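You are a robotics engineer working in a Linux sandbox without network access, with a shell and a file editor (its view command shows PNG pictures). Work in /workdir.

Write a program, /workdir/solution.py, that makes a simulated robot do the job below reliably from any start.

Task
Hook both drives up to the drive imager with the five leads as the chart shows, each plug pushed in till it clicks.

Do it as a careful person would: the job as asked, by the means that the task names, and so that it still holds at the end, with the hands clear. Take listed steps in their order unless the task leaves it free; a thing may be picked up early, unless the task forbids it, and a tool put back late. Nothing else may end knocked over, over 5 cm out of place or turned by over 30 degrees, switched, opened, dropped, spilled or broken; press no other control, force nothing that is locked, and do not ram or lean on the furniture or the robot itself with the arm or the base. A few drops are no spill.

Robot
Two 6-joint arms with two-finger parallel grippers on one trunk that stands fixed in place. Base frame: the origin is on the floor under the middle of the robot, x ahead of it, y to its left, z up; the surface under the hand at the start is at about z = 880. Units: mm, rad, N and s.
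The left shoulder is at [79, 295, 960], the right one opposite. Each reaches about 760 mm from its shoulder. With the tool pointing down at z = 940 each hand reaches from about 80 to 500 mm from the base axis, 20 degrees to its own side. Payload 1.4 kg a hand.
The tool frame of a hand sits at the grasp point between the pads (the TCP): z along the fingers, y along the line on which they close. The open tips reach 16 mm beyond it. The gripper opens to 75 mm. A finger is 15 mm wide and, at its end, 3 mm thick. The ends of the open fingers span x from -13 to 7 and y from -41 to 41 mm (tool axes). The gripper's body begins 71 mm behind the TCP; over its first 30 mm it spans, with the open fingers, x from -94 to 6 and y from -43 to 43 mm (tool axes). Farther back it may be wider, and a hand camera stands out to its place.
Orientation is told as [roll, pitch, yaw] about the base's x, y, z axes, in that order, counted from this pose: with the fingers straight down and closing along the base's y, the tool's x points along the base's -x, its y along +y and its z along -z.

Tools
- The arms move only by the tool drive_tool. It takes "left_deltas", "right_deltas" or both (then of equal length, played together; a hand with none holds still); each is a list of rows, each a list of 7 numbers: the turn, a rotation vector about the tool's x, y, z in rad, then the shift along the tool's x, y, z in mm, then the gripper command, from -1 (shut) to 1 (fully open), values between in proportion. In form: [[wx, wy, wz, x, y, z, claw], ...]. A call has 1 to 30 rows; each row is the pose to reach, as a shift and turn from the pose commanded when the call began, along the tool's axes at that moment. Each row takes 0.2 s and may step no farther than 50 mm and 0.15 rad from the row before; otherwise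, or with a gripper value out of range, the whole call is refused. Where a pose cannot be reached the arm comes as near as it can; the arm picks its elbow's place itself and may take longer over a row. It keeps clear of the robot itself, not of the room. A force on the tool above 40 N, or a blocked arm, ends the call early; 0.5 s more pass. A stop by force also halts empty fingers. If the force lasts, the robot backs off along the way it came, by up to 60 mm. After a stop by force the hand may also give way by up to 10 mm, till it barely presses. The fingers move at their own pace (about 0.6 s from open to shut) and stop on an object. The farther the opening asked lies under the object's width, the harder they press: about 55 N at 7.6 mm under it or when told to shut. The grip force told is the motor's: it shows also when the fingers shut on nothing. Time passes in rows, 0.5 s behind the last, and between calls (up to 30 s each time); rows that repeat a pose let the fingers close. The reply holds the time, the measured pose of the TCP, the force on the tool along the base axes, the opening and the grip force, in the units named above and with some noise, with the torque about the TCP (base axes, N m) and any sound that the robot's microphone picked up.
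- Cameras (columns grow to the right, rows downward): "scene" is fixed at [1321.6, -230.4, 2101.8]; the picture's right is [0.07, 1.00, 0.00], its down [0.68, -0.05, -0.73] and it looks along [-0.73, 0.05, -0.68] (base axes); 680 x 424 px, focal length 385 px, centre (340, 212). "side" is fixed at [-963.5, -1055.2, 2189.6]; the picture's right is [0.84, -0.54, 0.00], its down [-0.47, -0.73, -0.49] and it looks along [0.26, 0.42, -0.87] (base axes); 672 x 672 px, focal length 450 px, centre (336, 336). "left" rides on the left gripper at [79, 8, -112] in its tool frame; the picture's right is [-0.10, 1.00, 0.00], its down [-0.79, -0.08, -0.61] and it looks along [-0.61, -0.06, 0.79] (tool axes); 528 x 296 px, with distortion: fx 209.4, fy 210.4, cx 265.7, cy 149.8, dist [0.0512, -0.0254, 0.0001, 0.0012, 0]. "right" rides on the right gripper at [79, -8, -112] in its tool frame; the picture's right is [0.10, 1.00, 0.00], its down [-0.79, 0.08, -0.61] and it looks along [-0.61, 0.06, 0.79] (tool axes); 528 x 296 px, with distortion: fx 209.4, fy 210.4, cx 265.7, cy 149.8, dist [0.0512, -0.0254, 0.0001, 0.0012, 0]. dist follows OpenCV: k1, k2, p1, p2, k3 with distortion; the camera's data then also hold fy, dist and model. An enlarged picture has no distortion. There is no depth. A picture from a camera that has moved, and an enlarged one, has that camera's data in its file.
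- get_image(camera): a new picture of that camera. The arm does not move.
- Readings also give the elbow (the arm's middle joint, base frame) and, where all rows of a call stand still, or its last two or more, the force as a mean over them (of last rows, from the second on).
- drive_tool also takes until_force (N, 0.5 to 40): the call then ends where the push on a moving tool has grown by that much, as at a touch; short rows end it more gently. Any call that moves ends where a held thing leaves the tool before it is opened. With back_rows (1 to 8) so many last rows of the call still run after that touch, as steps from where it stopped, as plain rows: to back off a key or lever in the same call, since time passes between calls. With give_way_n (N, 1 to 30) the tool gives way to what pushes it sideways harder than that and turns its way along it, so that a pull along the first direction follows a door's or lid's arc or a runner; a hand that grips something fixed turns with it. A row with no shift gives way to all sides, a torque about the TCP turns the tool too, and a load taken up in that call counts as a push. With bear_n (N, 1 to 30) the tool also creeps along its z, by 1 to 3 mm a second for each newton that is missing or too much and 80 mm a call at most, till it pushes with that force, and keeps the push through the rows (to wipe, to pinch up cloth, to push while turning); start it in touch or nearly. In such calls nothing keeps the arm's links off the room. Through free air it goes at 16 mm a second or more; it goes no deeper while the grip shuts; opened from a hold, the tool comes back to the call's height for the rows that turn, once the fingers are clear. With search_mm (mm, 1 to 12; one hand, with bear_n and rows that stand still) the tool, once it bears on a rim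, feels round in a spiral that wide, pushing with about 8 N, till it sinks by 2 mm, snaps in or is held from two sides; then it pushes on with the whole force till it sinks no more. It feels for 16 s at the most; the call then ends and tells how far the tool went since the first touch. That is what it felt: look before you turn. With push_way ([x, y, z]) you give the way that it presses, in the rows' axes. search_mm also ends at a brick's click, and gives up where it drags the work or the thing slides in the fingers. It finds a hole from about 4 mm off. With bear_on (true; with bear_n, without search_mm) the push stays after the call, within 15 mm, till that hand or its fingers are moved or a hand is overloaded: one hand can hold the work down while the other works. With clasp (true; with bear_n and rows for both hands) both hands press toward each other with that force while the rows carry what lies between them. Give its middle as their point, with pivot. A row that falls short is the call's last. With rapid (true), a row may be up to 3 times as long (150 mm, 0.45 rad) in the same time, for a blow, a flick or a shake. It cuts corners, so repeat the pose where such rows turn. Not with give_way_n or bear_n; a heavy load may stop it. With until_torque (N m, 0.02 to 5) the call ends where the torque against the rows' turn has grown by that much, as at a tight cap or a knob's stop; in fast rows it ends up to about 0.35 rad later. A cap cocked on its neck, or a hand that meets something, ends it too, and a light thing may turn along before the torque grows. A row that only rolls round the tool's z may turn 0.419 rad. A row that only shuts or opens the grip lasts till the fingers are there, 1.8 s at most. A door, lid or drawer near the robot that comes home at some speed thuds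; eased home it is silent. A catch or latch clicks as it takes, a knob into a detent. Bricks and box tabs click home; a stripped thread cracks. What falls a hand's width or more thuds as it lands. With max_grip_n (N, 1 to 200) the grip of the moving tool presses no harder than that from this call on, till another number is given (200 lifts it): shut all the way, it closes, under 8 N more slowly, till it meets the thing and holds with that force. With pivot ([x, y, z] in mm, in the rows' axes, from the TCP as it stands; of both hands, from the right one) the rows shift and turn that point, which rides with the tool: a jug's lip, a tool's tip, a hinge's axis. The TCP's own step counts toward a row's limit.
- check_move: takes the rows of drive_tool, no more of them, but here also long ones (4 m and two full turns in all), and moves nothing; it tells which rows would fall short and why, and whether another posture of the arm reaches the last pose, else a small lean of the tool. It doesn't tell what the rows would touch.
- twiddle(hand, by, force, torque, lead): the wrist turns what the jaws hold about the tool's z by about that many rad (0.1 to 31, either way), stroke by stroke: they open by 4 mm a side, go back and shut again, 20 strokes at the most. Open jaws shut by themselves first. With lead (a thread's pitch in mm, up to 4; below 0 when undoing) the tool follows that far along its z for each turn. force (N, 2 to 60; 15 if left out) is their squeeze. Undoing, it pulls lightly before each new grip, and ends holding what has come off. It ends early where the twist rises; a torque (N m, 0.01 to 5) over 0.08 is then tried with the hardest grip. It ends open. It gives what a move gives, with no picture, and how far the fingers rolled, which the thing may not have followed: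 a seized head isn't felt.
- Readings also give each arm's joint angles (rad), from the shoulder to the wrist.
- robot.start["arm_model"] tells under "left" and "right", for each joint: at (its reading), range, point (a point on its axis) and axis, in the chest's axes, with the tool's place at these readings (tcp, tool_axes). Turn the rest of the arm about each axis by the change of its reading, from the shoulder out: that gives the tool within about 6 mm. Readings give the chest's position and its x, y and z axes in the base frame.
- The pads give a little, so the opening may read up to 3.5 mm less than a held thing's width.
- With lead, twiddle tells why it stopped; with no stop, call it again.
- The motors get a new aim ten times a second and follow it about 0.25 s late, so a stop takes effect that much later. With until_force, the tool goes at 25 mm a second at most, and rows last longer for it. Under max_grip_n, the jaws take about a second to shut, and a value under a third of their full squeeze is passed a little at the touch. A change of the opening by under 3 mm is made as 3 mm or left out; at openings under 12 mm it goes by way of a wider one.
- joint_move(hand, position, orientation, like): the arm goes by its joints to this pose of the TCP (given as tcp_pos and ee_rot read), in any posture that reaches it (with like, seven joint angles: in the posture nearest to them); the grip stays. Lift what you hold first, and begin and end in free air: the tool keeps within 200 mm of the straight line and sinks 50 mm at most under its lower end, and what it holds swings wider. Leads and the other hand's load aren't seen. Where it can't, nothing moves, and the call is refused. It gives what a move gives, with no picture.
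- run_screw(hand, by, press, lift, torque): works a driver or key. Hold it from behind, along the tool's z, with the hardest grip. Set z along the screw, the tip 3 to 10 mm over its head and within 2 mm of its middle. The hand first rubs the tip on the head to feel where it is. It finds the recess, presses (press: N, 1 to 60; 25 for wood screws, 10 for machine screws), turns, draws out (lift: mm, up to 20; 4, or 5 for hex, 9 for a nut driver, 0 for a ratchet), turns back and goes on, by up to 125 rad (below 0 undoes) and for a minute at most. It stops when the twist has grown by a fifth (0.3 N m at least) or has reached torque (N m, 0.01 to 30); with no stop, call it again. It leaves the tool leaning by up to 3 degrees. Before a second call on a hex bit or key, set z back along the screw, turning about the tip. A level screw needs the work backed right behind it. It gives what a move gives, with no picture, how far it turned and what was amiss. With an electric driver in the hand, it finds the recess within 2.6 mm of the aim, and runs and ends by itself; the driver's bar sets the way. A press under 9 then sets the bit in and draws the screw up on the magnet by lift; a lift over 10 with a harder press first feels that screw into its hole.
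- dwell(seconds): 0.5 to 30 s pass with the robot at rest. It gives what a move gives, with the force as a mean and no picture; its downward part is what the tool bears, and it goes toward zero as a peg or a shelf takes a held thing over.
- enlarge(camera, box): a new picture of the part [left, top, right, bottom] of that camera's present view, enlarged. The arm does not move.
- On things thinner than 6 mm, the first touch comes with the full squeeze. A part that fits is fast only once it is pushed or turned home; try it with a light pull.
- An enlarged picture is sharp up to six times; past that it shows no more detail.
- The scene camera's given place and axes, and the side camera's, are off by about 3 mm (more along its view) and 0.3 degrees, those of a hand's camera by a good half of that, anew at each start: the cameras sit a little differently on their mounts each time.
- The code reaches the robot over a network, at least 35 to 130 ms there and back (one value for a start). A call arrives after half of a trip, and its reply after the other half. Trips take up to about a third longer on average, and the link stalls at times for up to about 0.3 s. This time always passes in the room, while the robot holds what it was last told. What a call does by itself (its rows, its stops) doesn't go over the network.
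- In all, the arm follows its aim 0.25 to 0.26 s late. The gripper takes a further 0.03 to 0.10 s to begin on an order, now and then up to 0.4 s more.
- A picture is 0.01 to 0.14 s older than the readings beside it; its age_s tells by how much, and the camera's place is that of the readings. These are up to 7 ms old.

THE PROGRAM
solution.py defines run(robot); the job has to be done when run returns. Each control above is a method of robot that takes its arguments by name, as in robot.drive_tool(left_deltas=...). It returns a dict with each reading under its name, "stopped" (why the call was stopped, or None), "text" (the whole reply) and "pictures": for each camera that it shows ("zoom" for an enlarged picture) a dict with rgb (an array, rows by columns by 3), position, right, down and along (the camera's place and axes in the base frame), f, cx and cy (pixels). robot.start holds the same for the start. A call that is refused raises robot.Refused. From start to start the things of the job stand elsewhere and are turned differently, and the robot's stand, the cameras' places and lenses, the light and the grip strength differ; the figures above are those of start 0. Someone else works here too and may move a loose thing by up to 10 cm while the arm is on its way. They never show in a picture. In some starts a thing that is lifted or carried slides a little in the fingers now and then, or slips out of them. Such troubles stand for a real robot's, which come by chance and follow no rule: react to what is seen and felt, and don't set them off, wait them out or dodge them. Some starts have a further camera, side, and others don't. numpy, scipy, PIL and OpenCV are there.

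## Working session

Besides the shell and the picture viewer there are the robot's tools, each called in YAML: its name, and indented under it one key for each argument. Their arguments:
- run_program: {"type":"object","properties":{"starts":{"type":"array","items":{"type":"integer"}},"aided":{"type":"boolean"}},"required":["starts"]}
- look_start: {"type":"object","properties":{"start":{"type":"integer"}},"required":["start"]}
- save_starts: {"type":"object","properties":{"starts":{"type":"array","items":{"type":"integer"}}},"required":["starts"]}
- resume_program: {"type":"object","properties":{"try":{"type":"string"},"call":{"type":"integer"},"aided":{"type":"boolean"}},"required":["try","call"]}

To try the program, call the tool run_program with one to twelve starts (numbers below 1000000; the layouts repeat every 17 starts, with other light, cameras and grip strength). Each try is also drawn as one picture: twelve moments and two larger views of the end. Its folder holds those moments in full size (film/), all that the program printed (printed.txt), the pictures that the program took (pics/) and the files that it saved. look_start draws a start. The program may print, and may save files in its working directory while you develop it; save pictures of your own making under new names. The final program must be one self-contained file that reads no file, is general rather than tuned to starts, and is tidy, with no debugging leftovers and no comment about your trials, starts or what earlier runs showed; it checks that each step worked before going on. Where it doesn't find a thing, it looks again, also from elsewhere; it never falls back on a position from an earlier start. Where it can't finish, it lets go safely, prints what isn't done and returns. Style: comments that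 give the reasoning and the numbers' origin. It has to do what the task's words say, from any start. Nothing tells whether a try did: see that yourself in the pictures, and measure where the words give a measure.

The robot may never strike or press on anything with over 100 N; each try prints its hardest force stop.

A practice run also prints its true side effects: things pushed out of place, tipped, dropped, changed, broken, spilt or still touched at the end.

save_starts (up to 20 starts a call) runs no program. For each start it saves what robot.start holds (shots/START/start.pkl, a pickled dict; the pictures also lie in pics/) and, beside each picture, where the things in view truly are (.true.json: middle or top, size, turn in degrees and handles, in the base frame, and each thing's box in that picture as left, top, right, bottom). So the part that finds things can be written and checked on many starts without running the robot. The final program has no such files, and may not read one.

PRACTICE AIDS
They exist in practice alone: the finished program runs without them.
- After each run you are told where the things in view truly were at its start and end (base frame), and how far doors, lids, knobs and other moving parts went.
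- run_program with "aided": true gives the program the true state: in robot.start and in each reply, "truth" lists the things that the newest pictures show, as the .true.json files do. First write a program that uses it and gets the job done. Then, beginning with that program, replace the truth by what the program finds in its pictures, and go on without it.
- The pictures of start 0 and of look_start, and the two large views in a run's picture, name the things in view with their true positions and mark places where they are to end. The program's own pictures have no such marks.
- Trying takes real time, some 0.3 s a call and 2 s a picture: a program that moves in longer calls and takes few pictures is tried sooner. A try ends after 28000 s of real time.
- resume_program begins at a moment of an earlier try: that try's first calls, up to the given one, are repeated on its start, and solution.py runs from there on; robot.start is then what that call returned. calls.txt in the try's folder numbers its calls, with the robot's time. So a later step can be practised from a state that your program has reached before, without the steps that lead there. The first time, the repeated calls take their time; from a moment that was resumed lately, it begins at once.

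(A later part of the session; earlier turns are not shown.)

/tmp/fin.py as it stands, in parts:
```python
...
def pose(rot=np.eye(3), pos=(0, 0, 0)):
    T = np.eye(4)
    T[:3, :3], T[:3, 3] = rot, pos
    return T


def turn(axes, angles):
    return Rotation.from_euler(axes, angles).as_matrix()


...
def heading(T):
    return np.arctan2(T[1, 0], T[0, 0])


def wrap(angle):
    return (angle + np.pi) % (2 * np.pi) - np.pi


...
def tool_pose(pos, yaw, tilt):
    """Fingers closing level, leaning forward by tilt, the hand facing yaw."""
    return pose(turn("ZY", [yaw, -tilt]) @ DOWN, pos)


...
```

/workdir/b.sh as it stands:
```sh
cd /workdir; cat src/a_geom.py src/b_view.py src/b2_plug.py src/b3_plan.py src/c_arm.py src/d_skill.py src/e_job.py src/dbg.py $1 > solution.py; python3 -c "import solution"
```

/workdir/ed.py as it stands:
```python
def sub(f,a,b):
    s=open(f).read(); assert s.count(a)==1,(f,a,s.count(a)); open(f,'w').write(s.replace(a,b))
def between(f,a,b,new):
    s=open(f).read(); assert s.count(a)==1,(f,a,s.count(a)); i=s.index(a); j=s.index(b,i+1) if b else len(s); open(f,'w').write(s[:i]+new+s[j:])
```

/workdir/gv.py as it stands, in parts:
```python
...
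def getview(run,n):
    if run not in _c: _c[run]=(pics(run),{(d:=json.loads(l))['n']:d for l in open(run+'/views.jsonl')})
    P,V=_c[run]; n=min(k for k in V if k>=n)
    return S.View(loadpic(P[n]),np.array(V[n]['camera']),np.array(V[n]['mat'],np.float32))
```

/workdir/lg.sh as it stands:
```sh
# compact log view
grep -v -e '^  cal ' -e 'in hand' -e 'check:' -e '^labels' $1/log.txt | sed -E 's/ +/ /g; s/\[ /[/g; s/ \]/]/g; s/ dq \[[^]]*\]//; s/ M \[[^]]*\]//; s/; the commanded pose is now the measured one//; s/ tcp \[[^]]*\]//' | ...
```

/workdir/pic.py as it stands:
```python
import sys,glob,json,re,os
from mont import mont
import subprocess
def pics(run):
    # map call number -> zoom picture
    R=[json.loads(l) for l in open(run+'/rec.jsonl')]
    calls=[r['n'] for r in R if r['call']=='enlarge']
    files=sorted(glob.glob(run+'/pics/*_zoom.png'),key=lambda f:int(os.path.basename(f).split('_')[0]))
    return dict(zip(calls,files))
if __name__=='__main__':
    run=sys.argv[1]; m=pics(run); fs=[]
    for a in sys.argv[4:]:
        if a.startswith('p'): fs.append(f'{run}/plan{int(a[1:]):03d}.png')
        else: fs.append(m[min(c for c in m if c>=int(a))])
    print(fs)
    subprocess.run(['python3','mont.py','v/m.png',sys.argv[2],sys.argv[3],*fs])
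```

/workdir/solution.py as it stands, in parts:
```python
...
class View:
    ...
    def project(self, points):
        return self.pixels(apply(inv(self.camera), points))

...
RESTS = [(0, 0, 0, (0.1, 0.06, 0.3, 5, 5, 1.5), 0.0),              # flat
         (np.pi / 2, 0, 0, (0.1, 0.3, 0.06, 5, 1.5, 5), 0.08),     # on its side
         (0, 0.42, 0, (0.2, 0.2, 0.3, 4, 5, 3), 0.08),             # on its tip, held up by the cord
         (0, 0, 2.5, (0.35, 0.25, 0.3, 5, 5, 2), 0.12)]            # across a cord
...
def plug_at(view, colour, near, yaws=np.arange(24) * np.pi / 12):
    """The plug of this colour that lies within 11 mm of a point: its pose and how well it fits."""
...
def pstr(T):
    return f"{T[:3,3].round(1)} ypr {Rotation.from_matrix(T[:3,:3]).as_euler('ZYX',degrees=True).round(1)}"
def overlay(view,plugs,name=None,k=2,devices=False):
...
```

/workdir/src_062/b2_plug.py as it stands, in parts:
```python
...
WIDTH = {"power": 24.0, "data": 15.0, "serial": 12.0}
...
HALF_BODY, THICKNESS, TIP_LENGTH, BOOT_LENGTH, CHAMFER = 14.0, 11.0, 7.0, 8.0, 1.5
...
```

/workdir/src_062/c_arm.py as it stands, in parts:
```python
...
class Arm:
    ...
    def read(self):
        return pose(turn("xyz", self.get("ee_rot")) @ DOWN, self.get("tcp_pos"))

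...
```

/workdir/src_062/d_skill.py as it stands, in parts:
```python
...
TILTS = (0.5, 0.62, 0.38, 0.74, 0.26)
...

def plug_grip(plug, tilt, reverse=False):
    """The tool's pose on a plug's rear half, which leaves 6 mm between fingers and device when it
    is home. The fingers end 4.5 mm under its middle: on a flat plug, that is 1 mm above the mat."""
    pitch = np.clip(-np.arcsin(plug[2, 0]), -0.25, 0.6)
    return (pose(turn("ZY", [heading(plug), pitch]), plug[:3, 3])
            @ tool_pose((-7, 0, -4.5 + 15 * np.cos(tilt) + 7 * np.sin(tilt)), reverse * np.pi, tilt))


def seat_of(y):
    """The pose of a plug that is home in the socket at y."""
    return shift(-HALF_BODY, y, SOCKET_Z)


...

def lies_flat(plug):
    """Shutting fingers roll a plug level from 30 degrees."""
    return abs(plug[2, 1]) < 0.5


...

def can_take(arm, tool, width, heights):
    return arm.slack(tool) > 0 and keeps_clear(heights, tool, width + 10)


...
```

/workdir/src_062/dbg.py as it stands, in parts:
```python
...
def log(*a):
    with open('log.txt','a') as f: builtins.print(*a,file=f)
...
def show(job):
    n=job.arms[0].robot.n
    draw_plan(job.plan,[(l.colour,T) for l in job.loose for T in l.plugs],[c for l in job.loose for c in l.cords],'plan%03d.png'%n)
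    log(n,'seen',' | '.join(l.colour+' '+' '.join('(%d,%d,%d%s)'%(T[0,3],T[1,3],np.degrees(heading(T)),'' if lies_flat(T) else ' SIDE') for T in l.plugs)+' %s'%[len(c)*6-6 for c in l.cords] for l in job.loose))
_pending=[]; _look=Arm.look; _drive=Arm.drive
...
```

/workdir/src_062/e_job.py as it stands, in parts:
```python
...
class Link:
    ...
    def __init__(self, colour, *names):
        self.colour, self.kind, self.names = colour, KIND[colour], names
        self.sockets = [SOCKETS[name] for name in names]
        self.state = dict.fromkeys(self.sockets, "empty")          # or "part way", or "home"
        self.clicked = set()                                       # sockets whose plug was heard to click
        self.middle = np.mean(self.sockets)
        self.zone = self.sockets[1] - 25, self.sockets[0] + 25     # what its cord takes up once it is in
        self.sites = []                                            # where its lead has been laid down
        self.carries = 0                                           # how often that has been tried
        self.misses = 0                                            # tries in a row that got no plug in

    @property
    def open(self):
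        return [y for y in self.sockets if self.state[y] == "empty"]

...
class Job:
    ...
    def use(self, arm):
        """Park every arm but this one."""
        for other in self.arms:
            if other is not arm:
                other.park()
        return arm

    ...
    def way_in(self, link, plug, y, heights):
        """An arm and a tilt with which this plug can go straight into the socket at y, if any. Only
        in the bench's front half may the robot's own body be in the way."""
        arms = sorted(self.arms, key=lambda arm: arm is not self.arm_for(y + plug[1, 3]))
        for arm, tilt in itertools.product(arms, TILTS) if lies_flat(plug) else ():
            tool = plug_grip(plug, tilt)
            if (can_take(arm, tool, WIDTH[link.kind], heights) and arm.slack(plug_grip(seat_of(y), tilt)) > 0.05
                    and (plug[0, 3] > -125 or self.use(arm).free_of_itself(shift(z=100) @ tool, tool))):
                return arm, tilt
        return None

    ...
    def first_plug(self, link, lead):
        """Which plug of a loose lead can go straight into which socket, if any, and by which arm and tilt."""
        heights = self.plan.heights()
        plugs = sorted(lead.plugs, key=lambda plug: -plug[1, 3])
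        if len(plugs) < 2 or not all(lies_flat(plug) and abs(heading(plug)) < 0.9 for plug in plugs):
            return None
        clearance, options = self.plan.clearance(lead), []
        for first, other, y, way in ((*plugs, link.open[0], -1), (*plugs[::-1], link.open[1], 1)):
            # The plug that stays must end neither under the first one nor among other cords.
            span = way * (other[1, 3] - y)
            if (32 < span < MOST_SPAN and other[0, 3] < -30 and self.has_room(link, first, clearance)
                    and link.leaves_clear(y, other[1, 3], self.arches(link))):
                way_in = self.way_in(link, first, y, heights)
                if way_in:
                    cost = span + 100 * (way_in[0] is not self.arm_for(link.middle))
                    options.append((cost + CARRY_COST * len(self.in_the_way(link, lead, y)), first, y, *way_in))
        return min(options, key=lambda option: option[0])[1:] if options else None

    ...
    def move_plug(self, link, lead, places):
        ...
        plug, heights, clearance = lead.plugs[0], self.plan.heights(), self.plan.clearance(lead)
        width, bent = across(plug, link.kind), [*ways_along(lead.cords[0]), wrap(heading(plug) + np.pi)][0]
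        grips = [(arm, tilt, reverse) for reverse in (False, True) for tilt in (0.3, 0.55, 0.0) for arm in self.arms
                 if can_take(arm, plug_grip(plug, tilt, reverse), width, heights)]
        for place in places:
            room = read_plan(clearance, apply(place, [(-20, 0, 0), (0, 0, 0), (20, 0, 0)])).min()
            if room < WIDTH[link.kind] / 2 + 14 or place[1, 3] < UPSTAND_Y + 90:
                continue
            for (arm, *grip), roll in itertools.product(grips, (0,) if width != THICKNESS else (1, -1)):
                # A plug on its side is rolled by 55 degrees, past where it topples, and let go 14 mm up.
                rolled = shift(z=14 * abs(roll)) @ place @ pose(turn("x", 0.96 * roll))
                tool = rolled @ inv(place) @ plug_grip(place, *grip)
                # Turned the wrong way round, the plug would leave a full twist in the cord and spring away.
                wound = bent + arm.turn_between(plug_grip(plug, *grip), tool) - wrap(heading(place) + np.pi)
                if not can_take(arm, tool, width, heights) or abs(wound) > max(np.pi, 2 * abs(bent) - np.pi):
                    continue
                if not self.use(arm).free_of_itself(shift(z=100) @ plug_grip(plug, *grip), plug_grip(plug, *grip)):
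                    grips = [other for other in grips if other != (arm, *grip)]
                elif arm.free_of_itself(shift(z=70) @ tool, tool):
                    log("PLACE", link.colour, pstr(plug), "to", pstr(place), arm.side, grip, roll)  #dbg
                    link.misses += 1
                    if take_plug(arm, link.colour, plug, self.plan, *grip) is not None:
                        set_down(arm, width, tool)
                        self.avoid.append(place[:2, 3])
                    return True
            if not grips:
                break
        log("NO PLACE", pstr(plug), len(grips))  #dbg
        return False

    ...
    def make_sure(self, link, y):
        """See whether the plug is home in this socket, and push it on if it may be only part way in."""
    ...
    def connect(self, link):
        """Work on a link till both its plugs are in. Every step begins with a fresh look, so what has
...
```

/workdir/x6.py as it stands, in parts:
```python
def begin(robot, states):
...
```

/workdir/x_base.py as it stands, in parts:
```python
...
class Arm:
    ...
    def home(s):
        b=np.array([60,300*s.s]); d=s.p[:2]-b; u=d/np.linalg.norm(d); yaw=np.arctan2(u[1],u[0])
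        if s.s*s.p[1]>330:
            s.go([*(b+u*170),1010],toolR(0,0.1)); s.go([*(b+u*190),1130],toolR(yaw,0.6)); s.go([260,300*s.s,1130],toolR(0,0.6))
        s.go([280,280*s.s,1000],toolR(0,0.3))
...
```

View /workdir/v/m.png

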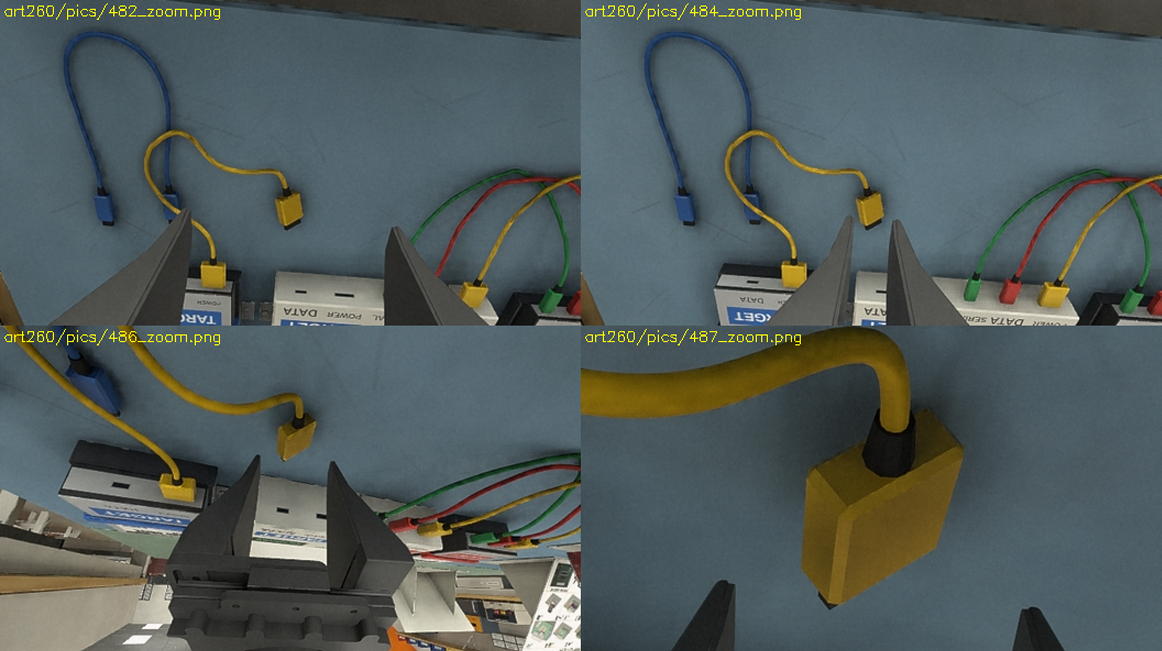

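```bash
cd /workdir; cat src/b2_plug.py | sed -n '1,/^def plug_at/p'; cat > hv.py <<'E'
import glob,json,re,sys
def cases(runs):
    for run in sorted(sum([glob.glob(f'runs/{n}_*') for n in runs],[])):
        L=open(run+'/log.txt').read().split('\n'); n=0
        for i,l in enumerate(L):
            m=re.match(r'(\d+) seen',l)
            if m: n=int(m[1])
            if l.startswith(('PLUG','PLACE')): cur=l; j=i
            if l.startswith('   hover'):
                nxt=[x for x in L[i+1:i+14] if not x.startswith(('  cal','    short'))]
                down=bool(nxt) and ' down ' in nxt[0]
                shut=re.search(r' w ([\d.]+)',nxt[1])[1] if down and len(nxt)>1 and ' shut ' in nxt[1] else None
                yield run,n,cur,l,down,shut
if __name__=='__main__':
    t=0
    for run,n,cur,l,down,shut in cases(sys.argv[1:]):
        t+=1; w={'yellow':21,'red':14,'blue':14,'green':11}
        ok=down and shut is not None
        if not ok or float(l.split()[-1])<0.8: print(run[5:],n,re.sub(r'\s+',' ',re.sub(r'\.\d*','',cur.split(' to ')[0])),'|',re.sub(r'\s+',' ',re.sub(r'(\d)\.\d*(?=[ \]])',r'\1',l))[:60],down,shut)
    print(t)
E
python3 hv.py 042 047 056 062 | awk '{k=$1; c[k]++; if(c[k]<=4) print}'
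```

```text
# ---------------------------------------------------------------- the plugs

# A plug's frame lies in the middle of its body, x toward its tip, z across its flat faces.
KIND = {"yellow": "power", "red": "data", "blue": "data", "green": "serial"}
WIDTH = {"power": 24.0, "data": 15.0, "serial": 12.0}
TIP = {"power": (19.2, 3.5), "data": (10.5, 3.2), "serial": (7.5, 6.0)}
HALF_BODY, THICKNESS, TIP_LENGTH, BOOT_LENGTH, CHAMFER = 14.0, 11.0, 7.0, 8.0, 1.5
BOOT_RADII, CORD_RADIUS = (4.0, 3.0), 2.0
# The way from the mat's hue to each lead's, and how far along it a pixel is half in.
HUE = {"blue": ((-0.2, 0.98), 0.16), "green": ((-0.6, -0.8), 0.36),
       "red": ((0.99, 0.1), 0.62), "yellow": ((0.1, -0.99), 0.62)}


def hue_of(rgb):
    """ln(red / green) and ln(blue / green): shade doesn't change them, a colour cast only adds to them."""
    return np.log((rgb[..., ::2] + 6.0) / (rgb[..., 1:2] + 6.0))


def commonest_hue(rgb):
    """The hue of the largest share of these pixels. A camera's cast can give grey things the hue that
    the blue mat has in another camera, so the mat is known by its extent alone."""
    hue = hue_of(rgb).reshape(-1, 2)
    counts, *edges = np.histogram2d(*hue.T, bins=100, range=[(-1, 1)] * 2)
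    peak = np.unravel_index(ndimage.gaussian_filter(counts, 1.5).argmax(), counts.shape)
    near = np.linalg.norm(hue - [edge[k:k + 2].mean() for edge, k in zip(edges, peak)], axis=1) < 0.06
    return np.median(hue[near] if near.any() else hue, axis=0).astype(np.float32)


def colour_maps(rgb, mat):
    """How surely (0 to 1) each pixel has each lead's colour, is black, or shows the mat."""
    hue = hue_of(rgb) - mat
    a, b = hue[..., 0], hue[..., 1]
    sector = {"blue": b > 0.6 * a, "green": (a < 0) & (b < 0.2 * a),
              "red": b > -0.7 * a, "yellow": (a > 0) & (b < -0.9 * a)}
    maps = {colour: np.clip(hue @ np.array(way, np.float32) / half - 0.5, 0, 1) * sector[colour]
            for colour, (way, half) in HUE.items()}
    maps["mat"] = np.clip(2 - np.hypot(a, b) / 0.06, 0, 1)
    bare = maps["mat"] > 0.5
    level = np.median(rgb[bare].max(1)) if bare.mean() > 0.05 else 130.0
    maps["black"] = np.clip(np.log(level / (rgb.max(2) + 1)) - 0.3, 0, 1).astype(np.float32)
    return maps


def plug_parts(kind):
    """The corners of three convex solids: boot, body and tip."""
    signs = np.array([(x, y, z) for x in (-1, 1) for y in (-1, 1) for z in (-1, 1)])
    half = np.array([HALF_BODY, WIDTH[kind] / 2, THICKNESS / 2])
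    body = np.vstack([signs * (half - CHAMFER * (1 - e)) for e in np.eye(3)])
    tip = signs * np.r_[TIP_LENGTH, TIP[kind]] / 2 + [HALF_BODY + TIP_LENGTH / 2, 0, 0]
    boot = np.array([(x, r * np.cos(a), r * np.sin(a)) for a in np.arange(10) * np.pi / 5
                     for x, r in zip((-HALF_BODY, -HALF_BODY - BOOT_LENGTH), BOOT_RADII)])
    return boot, body, tip


PARTS = {kind: plug_parts(kind) for kind in WIDTH}
# The ways in which a plug can rest: its roll and pitch, its height over the lowest that these allow,
# how unsure such a guess is (rad and mm), and a handicap.
RESTS = [(0, 0, 0, (0.1, 0.06, 0.3, 5, 5, 1.5), 0.0),              # flat
         (np.pi / 2, 0, 0, (0.1, 0.3, 0.06, 5, 1.5, 5), 0.08),     # on its side
         (0, 0.42, 0, (0.2, 0.2, 0.3, 4, 5, 3), 0.08),             # on its tip, held up by the cord
         (0, 0, 2.5, (0.35, 0.25, 0.3, 5, 5, 2), 0.12)]            # across a cord


def plug_outline(view, plug, kind):
    """Points on the plug's visible outlines (its own frame), their pixels, the inward normals
    there, and which of them belong to the coloured body."""
    to_camera = inv(view.camera) @ plug
    eye = inv(to_camera)[:3, 3]
    order = (0, 1, 2) if eye[0] < -HALF_BODY else (2, 1, 0) if eye[0] > HALF_BODY else (1, 0, 2)
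    mm = view.f / max(to_camera[2, 3], 1)
    found, nearer = [], []
    for k in order:
        corners = PARTS[kind][k]
        uv = view.pixels(apply(to_camera, corners))
        ring = cv2.convexHull(uv.astype(np.float32), returnPoints=False).ravel()
        side = uv[np.roll(ring, -1)] - uv[ring]
        length = np.linalg.norm(side, axis=1) + 1e-9
        inward = side[:, ::-1] * [-1, 1] / length[:, None]
        ends = np.cumsum(length)
        run = np.arange(0.5 * mm, ends[-1], mm)
        i = np.searchsorted(ends, run)
        share = ((ends[i] - run) / length[i])[:, None]
        points = corners[ring][i] * share + corners[np.roll(ring, -1)][i] * (1 - share)
        pixels = view.pixels(apply(to_camera, points))
        keep = points[:, 0] > -HALF_BODY - BOOT_LENGTH + 0.5       # the cord leaves there
        for start, normal in nearer:
            keep &= ((pixels[:, None] - start) * normal).sum(2).min(1) < -0.5 * mm
        nearer.append((uv[ring], inward))
        found.append(np.c_[points, pixels, inward[i], np.full(len(i), k == 1)][keep])
    points, pixels, inward, coloured = np.split(np.vstack(found), [3, 5, 7], axis=1)
    return points, pixels, inward, coloured[:, 0] > 0


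def fit_plug(view, colour, plug, spread, reach_mm=3.0):
    """Refine a plug's pose on its outlines. spread is the covariance of the guess's error (a twist
    in its own frame). Gives the pose and the share of the outline that was found."""
    stiffness, error = np.linalg.inv(spread), np.zeros(6)
    mm = view.f / max(apply(inv(view.camera), plug[:3, 3])[2], 1)
    noise = max(0.5, 0.15 * mm)
    for reach in np.maximum(mm * np.geomspace(reach_mm, 0.6, 6), 2.0):
        now = plug @ twist(error)
        points, uv, inward, coloured = plug_outline(view, now, KIND[colour])
        # The maps tell which edge is the plug's, the picture itself tells exactly where it is.
        gate = np.where(coloured[:, None], *(rises(view.maps[c], uv, inward, reach, 2) for c in (colour, "black")))
        contrast = np.linalg.norm(rises(view.soft, uv, inward, reach), axis=2)
        offset, rise = nearest_peaks(np.clip(2 * gate - 0.2, 0, 1) * np.sqrt(contrast))
        usable = view.inside(uv) & (rise > 0.8)
        to_camera = inv(view.camera) @ now
        grad = normal_flow(view, apply(to_camera, points), inward)[:, 3:] @ to_camera[:3, :3]
        J, change = np.c_[np.cross(points, grad), grad], np.zeros(6)
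        for scale in np.array([2.0, 1.4, 1.0, 1.0]) * max(reach / 4, noise):
            miss = offset - J @ change
            weight = usable / (1 + (miss / scale) ** 2) ** 2 / scale**2 / 3
            change = np.linalg.solve(J.T @ (J * weight[:, None]) + stiffness,
                                     J.T @ (weight * offset) - stiffness @ error)
        error = untwist(twist(error) @ twist(change))
    return plug @ twist(error), np.mean(usable & (np.abs(miss) < 2.2 * noise))


def lying(x, y, yaw, kind, roll=0.0, pitch=0.0):
    """The pose of a plug that rests on the bench."""
    rot = turn("ZYX", [yaw, pitch, roll])
    return pose(rot, (x, y, -(np.vstack(PARTS[kind]) @ rot[2]).min()))


def cord_leaves(view, colour, plug):
    """How much more of the lead's colour lies behind the boot than ahead of the tip (-1 to 1)."""
    def most(x):
        across = [[(x * (HALF_BODY + 8 + d), y, -1) for y in np.linspace(-d, d, 7) / 2] for d in (3, 5, 8, 11)]
        return sample(view.maps[colour], view.project(apply(plug, across))).max(1).mean()
    return most(-1) - most(1)


def plug_at(view, colour, near, yaws=np.arange(24) * np.pi / 12):
042_start1000 79 PLUG green [-38 38 5] ypr [-4 0 -1] |  hover [-36 37 5] ypr [-3 -0 -0] 0.7 False None
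042_start1000 112 PLUG green [-152 -57 5] ypr [-130 1 -1] |  hover [-157 -55 6] ypr [-127 6 0 ] 0.7021276595744681 True 11.0
042_start137 53 PLUG green [-100 32 5] ypr [ 1 -0 1] |  hover [-100 32 6] ypr [ 1 -0 -0] 0.8350515463917526 True None
042_start70 283 PLUG yellow [-70 358 5] ypr [-9 -0 -1] |  hover [-70 357 7] ypr [-9 -0 -0] 0.9922480620155039 True None
042_start84 53 PLUG green [-42 29 5] ypr [-3 0 2] |  hover [-43 28 6] ypr [-3 -0 -1] 0.9191919191919192 True None
056_start226 224 PLUG green [-91 28 5] ypr [ 4 -0 -0] |  hover [-89 27 5] ypr [ 5 -0 -0] 0.8229166666666666 True None
056_start226 256 PLUG green [-91 28 5] ypr [ 4 -0 -1] |  hover [-90 27 6] ypr [ 5 0 -0] 0.8125 True None
056_start226 325 PLUG green [-74 170 5] ypr [20 0 2 ] |  hover [-75 170 6] ypr [20 0 0] 0.8367346938775511 True None
056_start226 342 PLUG green [-74 170 5] ypr [21 -0 1] |  hover [-75 171 6] ypr [21 0 0] 0.8163265306122449 True None
062_start260 439 PLUG yellow [ -81 -112 5] ypr [14 -1 0] |  hover [ -68 -107 5] ypr [14 -0 -1] 0.256 False None
062_start260 448 PLUG yellow [ -80 -111 5] ypr [15 -1 -0] |  hover [ -67 -107 5] ypr [14 -1 -0] 0.256 False None
062_start260 474 PLUG yellow [-118 -130 5] ypr [31 -1 -5] |  hover [-113 -121 4] ypr [29 0 -2] 0.23809523809523808 False None
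062_start260 483 PLUG yellow [-118 -129 5] ypr [31 -1 -5] |  hover [-114 -121 5] ypr [31 -0 -0 ] 0.21875 False None
062_start261 136 PLUG green [-50 10 5] ypr [-22 0 4] |  hover [-51 10 6] ypr [-21 -0 -0] 0.7575757575757576 True 10.8
062_start269 173 PLUG red [-83 223 5] ypr [56 -0 1] |  hover [-83 223 7] ypr [56 0 0] 0.9215686274509803 True None
472
```

```bash
cd /workdir; f(){ sh lg.sh runs/$1 150 | grep -A$3 "^$2 seen" | grep -v seen | cut -c1-150; echo; }; f 042_start137 53 9; f 042_start84 53 9; f 056_start226 224 8; f 062_start269 173 14; f 042_start70 283 8
```

```text
PLUG green [-100.1 32.2 5.6] ypr [1.7 -0.2 1.2] to 177.0 left tilt 0.5
 hover [-100.1 32.8 6.4] ypr [1.7 -0. -0.8] 0.8350515463917526
 short 2.7 [0.2 0.53] F [-1.8 1.5 3.7]
 short 2.4 [0.38 0.73] F [-2.6 1.9 7.]
58 down left [-106.7 33.3 20.8] [1.7 -28.7 0.2] cmd-read [-0. -0.2 -6.8] F [-2.6 1.9 7.] w 21.6 0.4 
STOP stopped in row 1 (left hand): the force on the tool passed its limit at 40 N (the readings are from after the stop)
59 shut left [-105.9 32.4 22.2] [1.7 -29.1 0.] cmd-read [0. 0. 0.] F [2. -1.1 0.1] w 11.2 60.1 stopped in row 1 (left hand): the force on the tool pas
RESYNC [1.64 -3.48 3.42] False
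 tip [-15. -4.9 2.3] ypr [0.9 0.6 -0.4] miss [-5.81 -5.54] aim [0. 0.7]

PLUG green [-42.7 29.3 5.6] ypr [-3.7 0.9 2.6] to 177.0 left tilt 0.5
 hover [-43.6 28.3 6.5] ypr [-3.4 -0.2 -1.7] 0.9191919191919192
 short 2.0 [0.42 0.23] F [-1.6 0.8 3.2]
 short 1.7 [0.42 0.13] F [-1.3 1. 4.5]
 short 1.1 [0.52 0.43] F [-3. 1.8 6.6]
59 down left [-50.1 29.1 19.6] [-3.5 -29. -0.2] cmd-read [-1.4 0.1 -9.9] F [-3. 1.8 6.6] w 21.6 0.3 
STOP stopped in row 1 (left hand): the force on the tool passed its limit at 40 N (the readings are from after the stop)
60 shut left [-49.3 28.1 20.8] [-3.4 -29.6 -0.3] cmd-read [0. 0. 0.] F [0.8 -0.2 0.7] w 11.2 57.1 stopped in row 1 (left hand): the force on the tool 
RESYNC [1.62 -1.75 4.11] False

NO CARRY green [-129.33 22.65] 0
PLUG green [-91.6 28.4 5.4] ypr [4.4 -0.6 -0.2] to 177.0 left tilt 0.5
 hover [-89.6 27.6 5.7] ypr [5. -0.1 -0.7] 0.8229166666666666
 short 12.6 [0.23 -2.12] F [-3.4 2.5 7.7]
228 down left [-96.4 24.8 30.3] [4.9 -28.8 -0.1] cmd-read [0.2 1.2 -14.6] F [-3.4 2.5 7.7] w 22.1 0.0 

PLUG red [-83. 223.6 5.7] ypr [56.2 -0.6 1.3] to 210.0 left tilt 0.5
 hover [-83.2 223.9 7.1] ypr [56.2 0.3 0.2] 0.9215686274509803
 short 1.4 [0.62 0.13] F [-0.5 -0.5 2.]
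 short 1.2 [0.52 0.04] F [-1.1 -1.2 4.7]
178 down left [-86.6 218.2 20.4] [56.1 -28.7 -0.1] cmd-read [-1.6 1. -5.7] F [-1.1 -1.2 4.7] w 24.8 0.6 
STOP stopped in row 1 (left hand): the force on the tool passed its limit at 40 N (the readings are from after the stop)
179 shut left [-88.3 219. 21.3] [55.8 -28.5 0.3] cmd-read [0. 0. 0.] F [0.3 0.6 -0.6] w 14.1 60.3 stopped in row 1 (left hand): the force on the tool 
RESYNC [1.95 0.07 2.75] False
 tip [-13.7 -2.9 2.1] ypr [0. -0.7 -0.5] miss [-3.58 -4.66] aim [0. 0.7]
 tip [0.2 -0. -0.] ypr [-0. 0.6 -0.1] miss [-0.04 -0.24] aim [0. 0.7]
 push 18 None 5.6 [-0.9 -1.6 0.7]
 push 26 snap 7.5 [-2. 0.8 -4.9]
 push 18 None 7.5 [-0.1 -0.8 -3.9]
 PUSH OK

PLUG yellow [-70.3 358.1 5.4] ypr [-9.2 -0.3 -1.9] to 90 left tilt 0.5
 hover [-70.7 357.7 7.2] ypr [-9.5 -0.1 -0.1] 0.9922480620155039
 short 2.3 [-1.62 1.54] F [-0.1 -0.1 1.2]
 short 0.2 [-1.33 1.15] F [-1.1 0.8 3.3]
 short -0.1 [-1.34 1.06] F [-1.2 -0.9 4.2]
289 down left [-79. 359.9 19.] [-9.4 -28.9 0.1] cmd-read [-0.9 0.8 -5.4] F [-1.2 -0.9 4.2] w 33.9 0.2 
STOP stopped in row 1 (left hand): the force on the tool passed its limit at 40 N (the readings are from after the stop)
290 shut left [-78.2 359.5 19.6] [-9.4 -29.2 0.2] cmd-read [0. 0. 0.] F [-0.6 0.8 0.6] w 23.1 59.0 stopped in row 1 (left hand): the force on the tool
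```

```bash
cd /workdir; cat gv.py; sed -n '1,60p' src/b_view.py
```

```text
import json,numpy as np,cv2
from pic import pics
from rp import loadpic
import solution as S
_c={}
def getview(run,n):
    if run not in _c: _c[run]=(pics(run),{(d:=json.loads(l))['n']:d for l in open(run+'/views.jsonl')})
    P,V=_c[run]; n=min(k for k in V if k>=n)
    return S.View(loadpic(P[n]),np.array(V[n]['camera']),np.array(V[n]['mat'],np.float32))

# ---------------------------------------------------------------- pictures and edge fitting


class View:
    """An enlarged (hence undistorted) picture and the pose of its camera."""

    def __init__(self, picture, camera, mat=None):
        self.rgb = picture["rgb"].astype(np.float32)
        self.f, self.centre = picture["f"], np.array([picture["cx"], picture["cy"]])
        self.size = np.array(self.rgb.shape[1::-1])
        self.camera = camera
        self.soft = cv2.GaussianBlur(self.rgb, (0, 0), 0.7)
        # Until the mat's hue is known, it is taken from the upper third, which the fingers leave free.
        self.mat = commonest_hue(self.soft[:self.size[1] // 3]) if mat is None else mat
        self.maps = colour_maps(self.soft, self.mat)

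    def pixels(self, in_camera):
        return self.centre + self.f * in_camera[..., :2] / np.maximum(in_camera[..., 2:], 1.0)

    def project(self, points):
        return self.pixels(apply(inv(self.camera), points))

    def on_level(self, uv, z):
        """Where these pixels' rays meet the level z; nowhere (nan) if they don't."""
        rays = np.append((uv - self.centre) / self.f, np.ones(uv.shape[:-1] + (1,)), axis=-1)
        rays = rays @ self.camera[:3, :3].T
        depth = (z - self.camera[2, 3]) / np.where(rays[..., 2:] < -0.05, rays[..., 2:], np.nan)
        return self.camera[:3, 3] + rays * depth

    def covered_by(self, solids):
        """A mask of the pixels that these convex solids (their corners) fill."""
        mask = np.zeros(self.size[::-1], np.uint8)
        for corners in solids:
            points = apply(inv(self.camera), corners)
            if points[:, 2].max() > 1:
                uv = np.clip(self.pixels(points), -9999, 9999).astype(np.int32)
                cv2.fillConvexPoly(mask, cv2.convexHull(uv), 1)
        return mask.astype(np.float32)

    def inside(self, uv, margin=3):
        return np.all((uv > margin) & (uv < self.size - margin), axis=-1)


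def camera_pose(picture):
    axes = np.array([picture["right"], picture["down"], picture["along"]]).T
    return pose(Rotation.from_matrix(axes).as_matrix(), picture["position"])


def sample(image, uv):
    """Bilinear look-up; a pixel's middle lies at a half."""
    grid = (uv.reshape(len(uv), -1, 2) - 0.5).astype(np.float32)
    values = cv2.remap(image, grid, None, cv2.INTER_LINEAR, borderMode=cv2.BORDER_REPLICATE)
    return values.reshape(uv.shape[:-1] + image.shape[2:])


def rises(image, uv, normal, reach, span=0.5):
    """The image's rise over twice span pixels, every half pixel along each point's normal."""
    steps = np.arange(-np.ceil(reach), np.ceil(reach) + 0.1, 0.5)[:, None]
    ahead, behind = (sample(image, uv[:, None] + normal[:, None] * (steps + d)) for d in (span, -span))
```

```bash
cd /workdir; sh b.sh; cat > t9.py <<'E'
import numpy as np, cv2, time
from gv import getview
import solution as S
run='runs/062_start260'
base=list(S.RESTS)
more=[(r,p,0,(0.3,0.3,0.3,5,5,5),0.12) for r in (0.8,-0.8) for p in (0.1,0.5)]
ims=[]
for n,near,yaw in ((439,(-81,-112,5.5),None),(442,(-81,-112,5.5),14),(474,(-118,-130,5.5),None),(477,(-118,-130,5.5),31),(504,(-126,-133,5.5),None),(511,(-126,-133,12),29)):
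    v=getview(run,n)
    for R in (base,base+more):
        S.RESTS[:]=R; t=time.time()
        T,sh=S.plug_at(v,'yellow',np.array(near,float),*([np.radians(yaw)+np.linspace(-.3,.3,5)] if yaw else []))
        print(n,len(R),S.pstr(T),round(sh,2),round(time.time()-t,2))
    im=S.overlay(v,[('yellow',T,sh)],k=1 if yaw else 4)
    if not yaw:
        u,w=(v.project(T[:3,3])*4).astype(int); im=cv2.getRectSubPix(im,(528,296),(float(u),float(w)))
    ims.append(im)
cv2.imwrite('v/m.png',np.vstack([np.hstack(ims[0::2]),np.hstack(ims[1::2])]))
E
python3 t9.py; sh lg.sh runs/062_start260 140 | sed -n '/^504 seen/,/^515 seen/p' | grep -v short | cut -c1-140
```

```text
439 4 [ -81.1 -112.     5.7] ypr [14.7 -1.7  1. ] 0.75 0.32
439 8 [ -85.9 -112.4   12.4] ypr [ 14.5  -0.1 -39.8] 0.98 0.55
442 4 [ -90. -113.   10.] ypr [14.1 21.5 -3.4] 0.32 0.1
442 8 [ -86.1 -111.9   13.5] ypr [ 14.1   0.5 -39.3] 0.93 0.2
474 4 [-120. -131.    8.] ypr [ 31.   -6.9 -22.2] 0.78 0.33
474 8 [-122.5 -131.4   12.4] ypr [ 29.    0.3 -56.7] 0.98 0.72
477 4 [-113.9 -121.1    4.9] ypr [30.2 -0.4 -0.1] 0.22 0.13
477 8 [-123.5 -129.6   14.1] ypr [ 28.5  -0.1 -58.8] 0.96 0.21
504 4 [-125.9 -134.2   12.8] ypr [ 28.8  -0.4 111.6] 0.99 0.17
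504 8 [-125.9 -134.2   12.8] ypr [ 28.8  -0.4 111.6] 0.99 0.17
511 4 [-121.5 -131.9    5.4] ypr [32.5 -1.1 -1.4] 0.68 0.17
511 8 [-125.5 -133.6   12.5] ypr [ 28.6   2.7 -64.4] 0.96 0.29
504 seen blue (-65,-297,0) (-73,-230,2) [300, 300] | yellow (-126,-133,29 SIDE) [270]
PLACE yellow [-126.2 -133.8 12.6] ypr [29.3 -1.3 111.2] to [-110. -35. 5.5] ypr [51.6 0. 0.] right [0.3, False] -1
 hover [-124.7 -132.5 12.6] ypr [12.8 0.1 90.8] 0.46017699115044247
515 seen blue (-65,-297,0) (-73,-229,2) [300, 300] | yellow (-125,-133,28 SIDE) [270]
```

View /workdir/v/m.png

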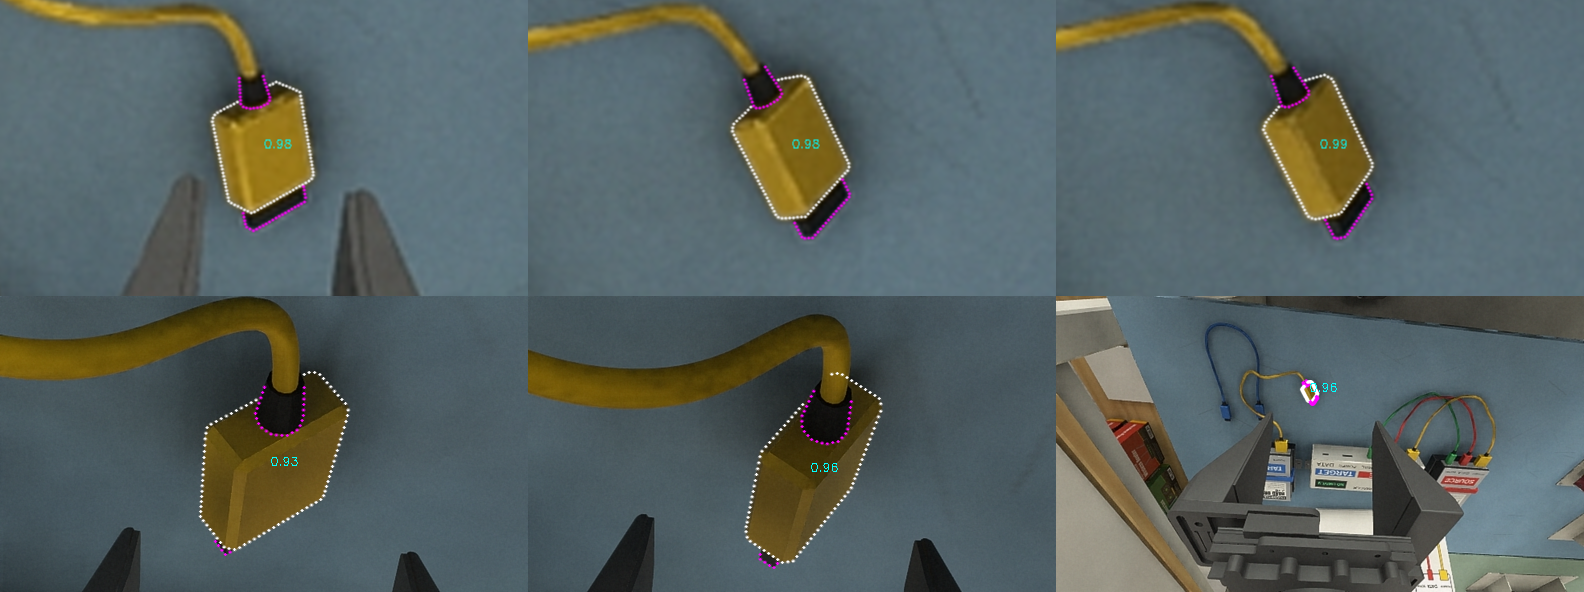

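```bash
cd /workdir; cat > /tmp/e7.py <<'E'
from ed import *
sub('src/b2_plug.py','''         (0, 0, 2.5, (0.35, 0.25, 0.3, 5, 5, 2), 0.12)]            # across a cord
''','''         (0, 0, 2.5, (0.35, 0.25, 0.3, 5, 5, 2), 0.12),            # across a cord
         (0.8, 0, 0, (0.3, 0.3, 0.3, 5, 4, 4), 0.12),              # on either long edge, held by a twisted cord
         (-0.8, 0, 0, (0.3, 0.3, 0.3, 5, 4, 4), 0.12)]
''')
between('src/d_skill.py','def plug_grip','def seat_of','''def roll_of(plug):
    """How far a plug is rolled from lying flat, whichever side is up."""
    return wrap(2 * np.arctan2(plug[2, 1], plug[2, 2])) / 2


def on_its_side(plug):
    """Whether it is rolled by over 55 degrees: the hand can't follow that far and clear the mat."""
    return abs(roll_of(plug)) > 0.96


def across(plug, kind):
    """How wide the plug is between the fingers."""
    return THICKNESS if on_its_side(plug) else WIDTH[kind]


def plug_grip(plug, tilt, reverse=False):
    """The tool's pose on a plug's rear half, which leaves 6 mm between fingers and device when it
    is home. The fingers end 4.5 mm under its middle: on a flat plug, that is 1 mm above the mat.
    Shutting, they turn it square from 14 degrees; the hand rolls by the rest, and grips less deep for it."""
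    pitch = np.clip(-np.arcsin(plug[2, 0]), -0.25, 0.6)
    askew = roll_of(plug) - on_its_side(plug) * np.sign(roll_of(plug)) * np.pi / 2
    roll = askew - np.clip(askew, -0.25, 0.25)
    return (pose(turn("ZYX", [heading(plug), pitch, roll]), plug[:3, 3])
            @ tool_pose((-7, 0, 4 * abs(roll) - 4.5 + 15 * np.cos(tilt) + 7 * np.sin(tilt)), reverse * np.pi, tilt))


''')
between('src/d_skill.py','def lies_flat','def can_take','')
sub('src/e_job.py','itertools.product(arms, TILTS) if lies_flat(plug) else ():','() if on_its_side(plug) else itertools.product(arms, TILTS):')
sub('src/e_job.py','all(lies_flat(plug) and abs(heading(plug)) < 0.9 for plug in plugs)','all(abs(roll_of(plug)) < 0.5 and abs(heading(plug)) < 0.9 for plug in plugs)')
sub('src/e_job.py','''        self.misses = 0                                            # tries in a row that got no plug in
''','''        self.misses = 0                                            # tries in a row that got no plug in
        self.rolls = (1, -1)                                       # the ways to roll a plug flat, the next first
''')
sub('src/e_job.py','itertools.product(grips, (0,) if width != THICKNESS else (1, -1)):','itertools.product(grips, link.rolls if on_its_side(plug) else (0,)):')
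sub('src/e_job.py','''                    link.misses += 1
                    if take_plug''','''                    link.misses += 1
                    link.rolls = (-roll, roll) if roll else link.rolls      # a twisted cord allows only one way
                    if take_plug''')
sub('src/dbg.py',"'' if lies_flat(T) else ' SIDE'","'' if abs(roll_of(T))<0.3 else ' ROLL%d'%np.degrees(roll_of(T))")
E
PYTHONPATH=. python3 /tmp/e7.py; cat > x7.py <<'E'
def run(robot):
    robot, job = begin(robot, [249, 210, 177, 90, 43, 3])
    job.make_sure(job.links[3], -185)
    for k in (3, 4): job.connect(job.links[k])
    job.use(None)
    log("RESULT", [l.state for l in job.links])
E
cat x6.py x7.py > x9.py; sh b.sh x9.py; python3 final.py /tmp/fin.py; grep -n lies_flat src/*.py
```

```text
undefined set()
unused []
unused attrs []
1922 lines; 0 over 120
```

resume_program:
  try: "062_start260"
  call: 435

```text
start 260: the program ran to its end; ended at 1082 s after 298 calls; force stops 0; side effects: none; picture: runs/063_start260/film.png
truly, at the start (base frame, mm): red data lead middle [304.0, -79.0, 743.0]; red data plug middle [400.0, -95.0, 745.0], turned -115.0 degrees; red data plug middle [375.0, -141.0, 745.0], turned -115.0 degrees; yellow power lead middle [401.0, 318.0, 743.0]; yellow power plug middle [475.0, 380.0, 745.0], turned -67.0 degrees; yellow power plug middle [497.0, 329.0, 745.0], turned -67.0 degrees; green serial lead middle [312.0, -8.0, 768.0]; green serial plug middle [392.0, 18.0, 746.0], turned -42.0 degrees; green serial plug middle [404.0, -30.0, 749.0], turned -15.0 degrees; yellow power lead middle [630.0, -330.0, 743.0]; yellow power plug middle [674.0, -238.0, 745.0], turned -70.0 degrees; yellow power plug middle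 [693.0, -291.0, 745.0], turned -70.0 degrees; blue data lead middle [336.0, 96.0, 743.0]; blue data plug middle [432.0, 105.0, 745.0], turned -101.0 degrees; blue data plug middle [421.0, 50.0, 745.0], turned -101.0 degrees
truly, at the end (base frame, mm): red data lead middle [382.0, 91.0, 760.0]; red data plug middle [466.0, 175.0, 776.0], turned -89.0 degrees; red data plug middle [466.0, 9.0, 776.0], turned -92.0 degrees; yellow power lead middle [381.0, 133.0, 760.0]; yellow power plug middle [466.0, 214.0, 776.0], turned -89.0 degrees; yellow power plug middle [466.0, 55.0, 776.0], turned -90.0 degrees; green serial lead middle [383.0, 56.0, 759.0]; green serial plug middle [466.0, 142.0, 776.0], turned -90.0 degrees; green serial plug middle [466.0, -32.0, 776.0], turned -90.0 degrees; yellow power lead middle [390.0, -172.0, 760.0]; yellow power plug middle [466.0, -80.0, 776.0], turned -90.0 degrees; yellow power plug middle [466.0, -220.0, 776.0], turned -91.0 degrees; blue data lead middle [377.0, -195.0, 767.0]; blue data plug middle [466.0, -127.0, 776.0], turned -89.0 degrees; blue data plug middle [466.0, -264.0, 776.0], turned -90.0 degrees; plug-in power module middle [320.0, 523.0, 763.0], turned -90.0 degrees
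```

```bash
cd /workdir; sh lg.sh runs/063_start260 140 | grep -v -e ' short ' -e ' push' | cut -c1-140 | head -40
```

```text
RESYNC [0. 0. 0.] False
RESYNC [-0.1 0. -0.] False
 in socket yellow -185 [-0.2 -0. 0.1] ypr [-0.1 -1.2 0.4] 0.83
22 seen blue (-65,-298,0) (-73,-230,1) [300, 300] | yellow (-85,-112,14 ROLL-38) [282]
PLUG yellow [-85.8 -112.5 12.3] ypr [14.5 0.5 -38.7] to -45 right tilt 0.5
 hover [-86. -111.7 13.6] ypr [13.8 0.3 -39.6] 0.9453125
28 down right [-95.3 -109.7 29.2] [27.3 -25.4 -29.1] cmd-read [-0.2 0.7 -10.1] F [-4.7 -1. 8.5] w 33.8 0.1 
29 shut right [-94.5 -109.5 28.8] [27.6 -25.4 -29.2] cmd-read [-0.9 0.5 -9.7] F [-2.2 -1.7 5.5] w 25.6 52.2 
36 seen blue (-65,-297,0) (-72,-229,2) [300, 300] | yellow (-82,-114,16 ROLL-51) [282]
PLUG yellow [-82.8 -114.8 12.4] ypr [16.9 0.1 -51.1] to -45 right tilt 0.5
 hover [-83.5 -114.2 14.6] ypr [16.5 0. -52.5] 0.9126984126984127
42 down right [-93.2 -109.2 31.8] [36.1 -21.8 -43.5] cmd-read [0.8 0.5 -11.8] F [-4.1 -0.2 7.] w 33.8 0.0 
48 seen blue (-63,-297,0) (-72,-230,2) [300, 300] | yellow (-81,-115,19 ROLL-57) [276]
SWING yellow right [-112.85 -185.22] 66.0 [-206.8 -149.9 21.] ypr [-126.1 0. -180.]
 cord offset [-26. 8.] 0.71
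55 down right [-138.2 -178.2 20.4] [67.9 -0.3 -0.3] cmd-read [-1.6 -0.5 -8.1] F [-1.4 0.9 6.9] w 22.0 0.0 
56 shut right [-137.2 -178.4 20.4] [67.7 -0. -0.4] cmd-read [-2.6 -0.4 -8.1] F [0.1 0.1 7.1] w 0.0 40.5 
 in slit 0.0
RESYNC [-2.63 -0.37 -8.13] True
65 seen blue (-65,-297,0) (-73,-229,2) [300, 300] | yellow (-110,-132,21 ROLL-62) [270]
PLACE yellow [-110.8 -132.7 12.2] ypr [21.6 0.8 -62.2] to [-110. -35. 5.5] ypr [51.6 0. 0.] right [0.3, False] -1
 hover [-111.7 -131.8 14.2] ypr [21. -0.1 -63.6] 0.9734513274336283
71 down right [-117.1 -138.9 26.5] [17.2 -16.9 12.8] cmd-read [-1.5 0.1 -1.2] F [-0.6 -0.3 -0.3] w 20.9 0.1 
72 shut right [-117.8 -138.9 25.5] [17.1 -17. 12.8] cmd-read [-0.8 0.1 -0.2] F [0.2 0.6 1.2] w 10.1 52.4 
82 seen blue (-64,-297,0) (-72,-230,5) [300, 300] | yellow (-90,-77,22 ROLL-49) [288]
PLUG yellow [-90.3 -77. 12.] ypr [22.6 1.9 -49.2] to -45 right tilt 0.5
 hover [-90.1 -76.8 13.9] ypr [21.8 -0.2 -51.1] 0.968503937007874
88 down right [-100.1 -73.1 31.2] [41.1 -22.5 -42.3] cmd-read [-0.1 -0.8 -13.7] F [-4.4 -0.5 7.8] w 33.8 0.0 
94 seen blue (-72,-230,5) (-64,-297,0) [300, 276] | yellow (-88,-79,23 ROLL-55) [288]
SWING yellow right [-119.53 -149.78] 66.0 [-206.8 -149.9 21.] ypr [-126.1 0. -180.]
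 cord offset [-26. 5.] 0.71
102 down right [-144.4 -144.3 20.] [68.6 -0.1 -0.3] cmd-read [-1.3 0.2 -11.5] F [-1.1 -1.2 8.] w 21.6 0.5 
103 shut right [-144.7 -143.9 20.] [68.9 0.2 -0.3] cmd-read [-1. -0.2 -11.5] F [-0.3 -0.2 7.2] w 0.4 3.9 
 in slit 0.0
RESYNC [-1.01 -0.22 -11.45] True
112 seen blue (-65,-297,0) (-72,-230,4) [300, 300] | yellow (-116,-104,32 ROLL-52) [282]
PLUG yellow [-116.1 -104.8 11.7] ypr [32.2 0.4 -52.2] to -45 right tilt 0.5
 hover [-116.7 -103.7 14.4] ypr [31.3 0. -53.3] 0.9523809523809523
117 down right [-128.4 -101.1 31.1] [51.1 -21.3 -44.2] cmd-read [-0.7 0.5 -9.4] F [-5. 0.1 8.7] w 34.2 0.0 
118 shut right [-127.6 -100.9 30.] [51. -21.5 -44.4] cmd-read [-1.4 0.3 -8.3] F [-1.2 -0.8 4.4] w 24.5 51.5 
```

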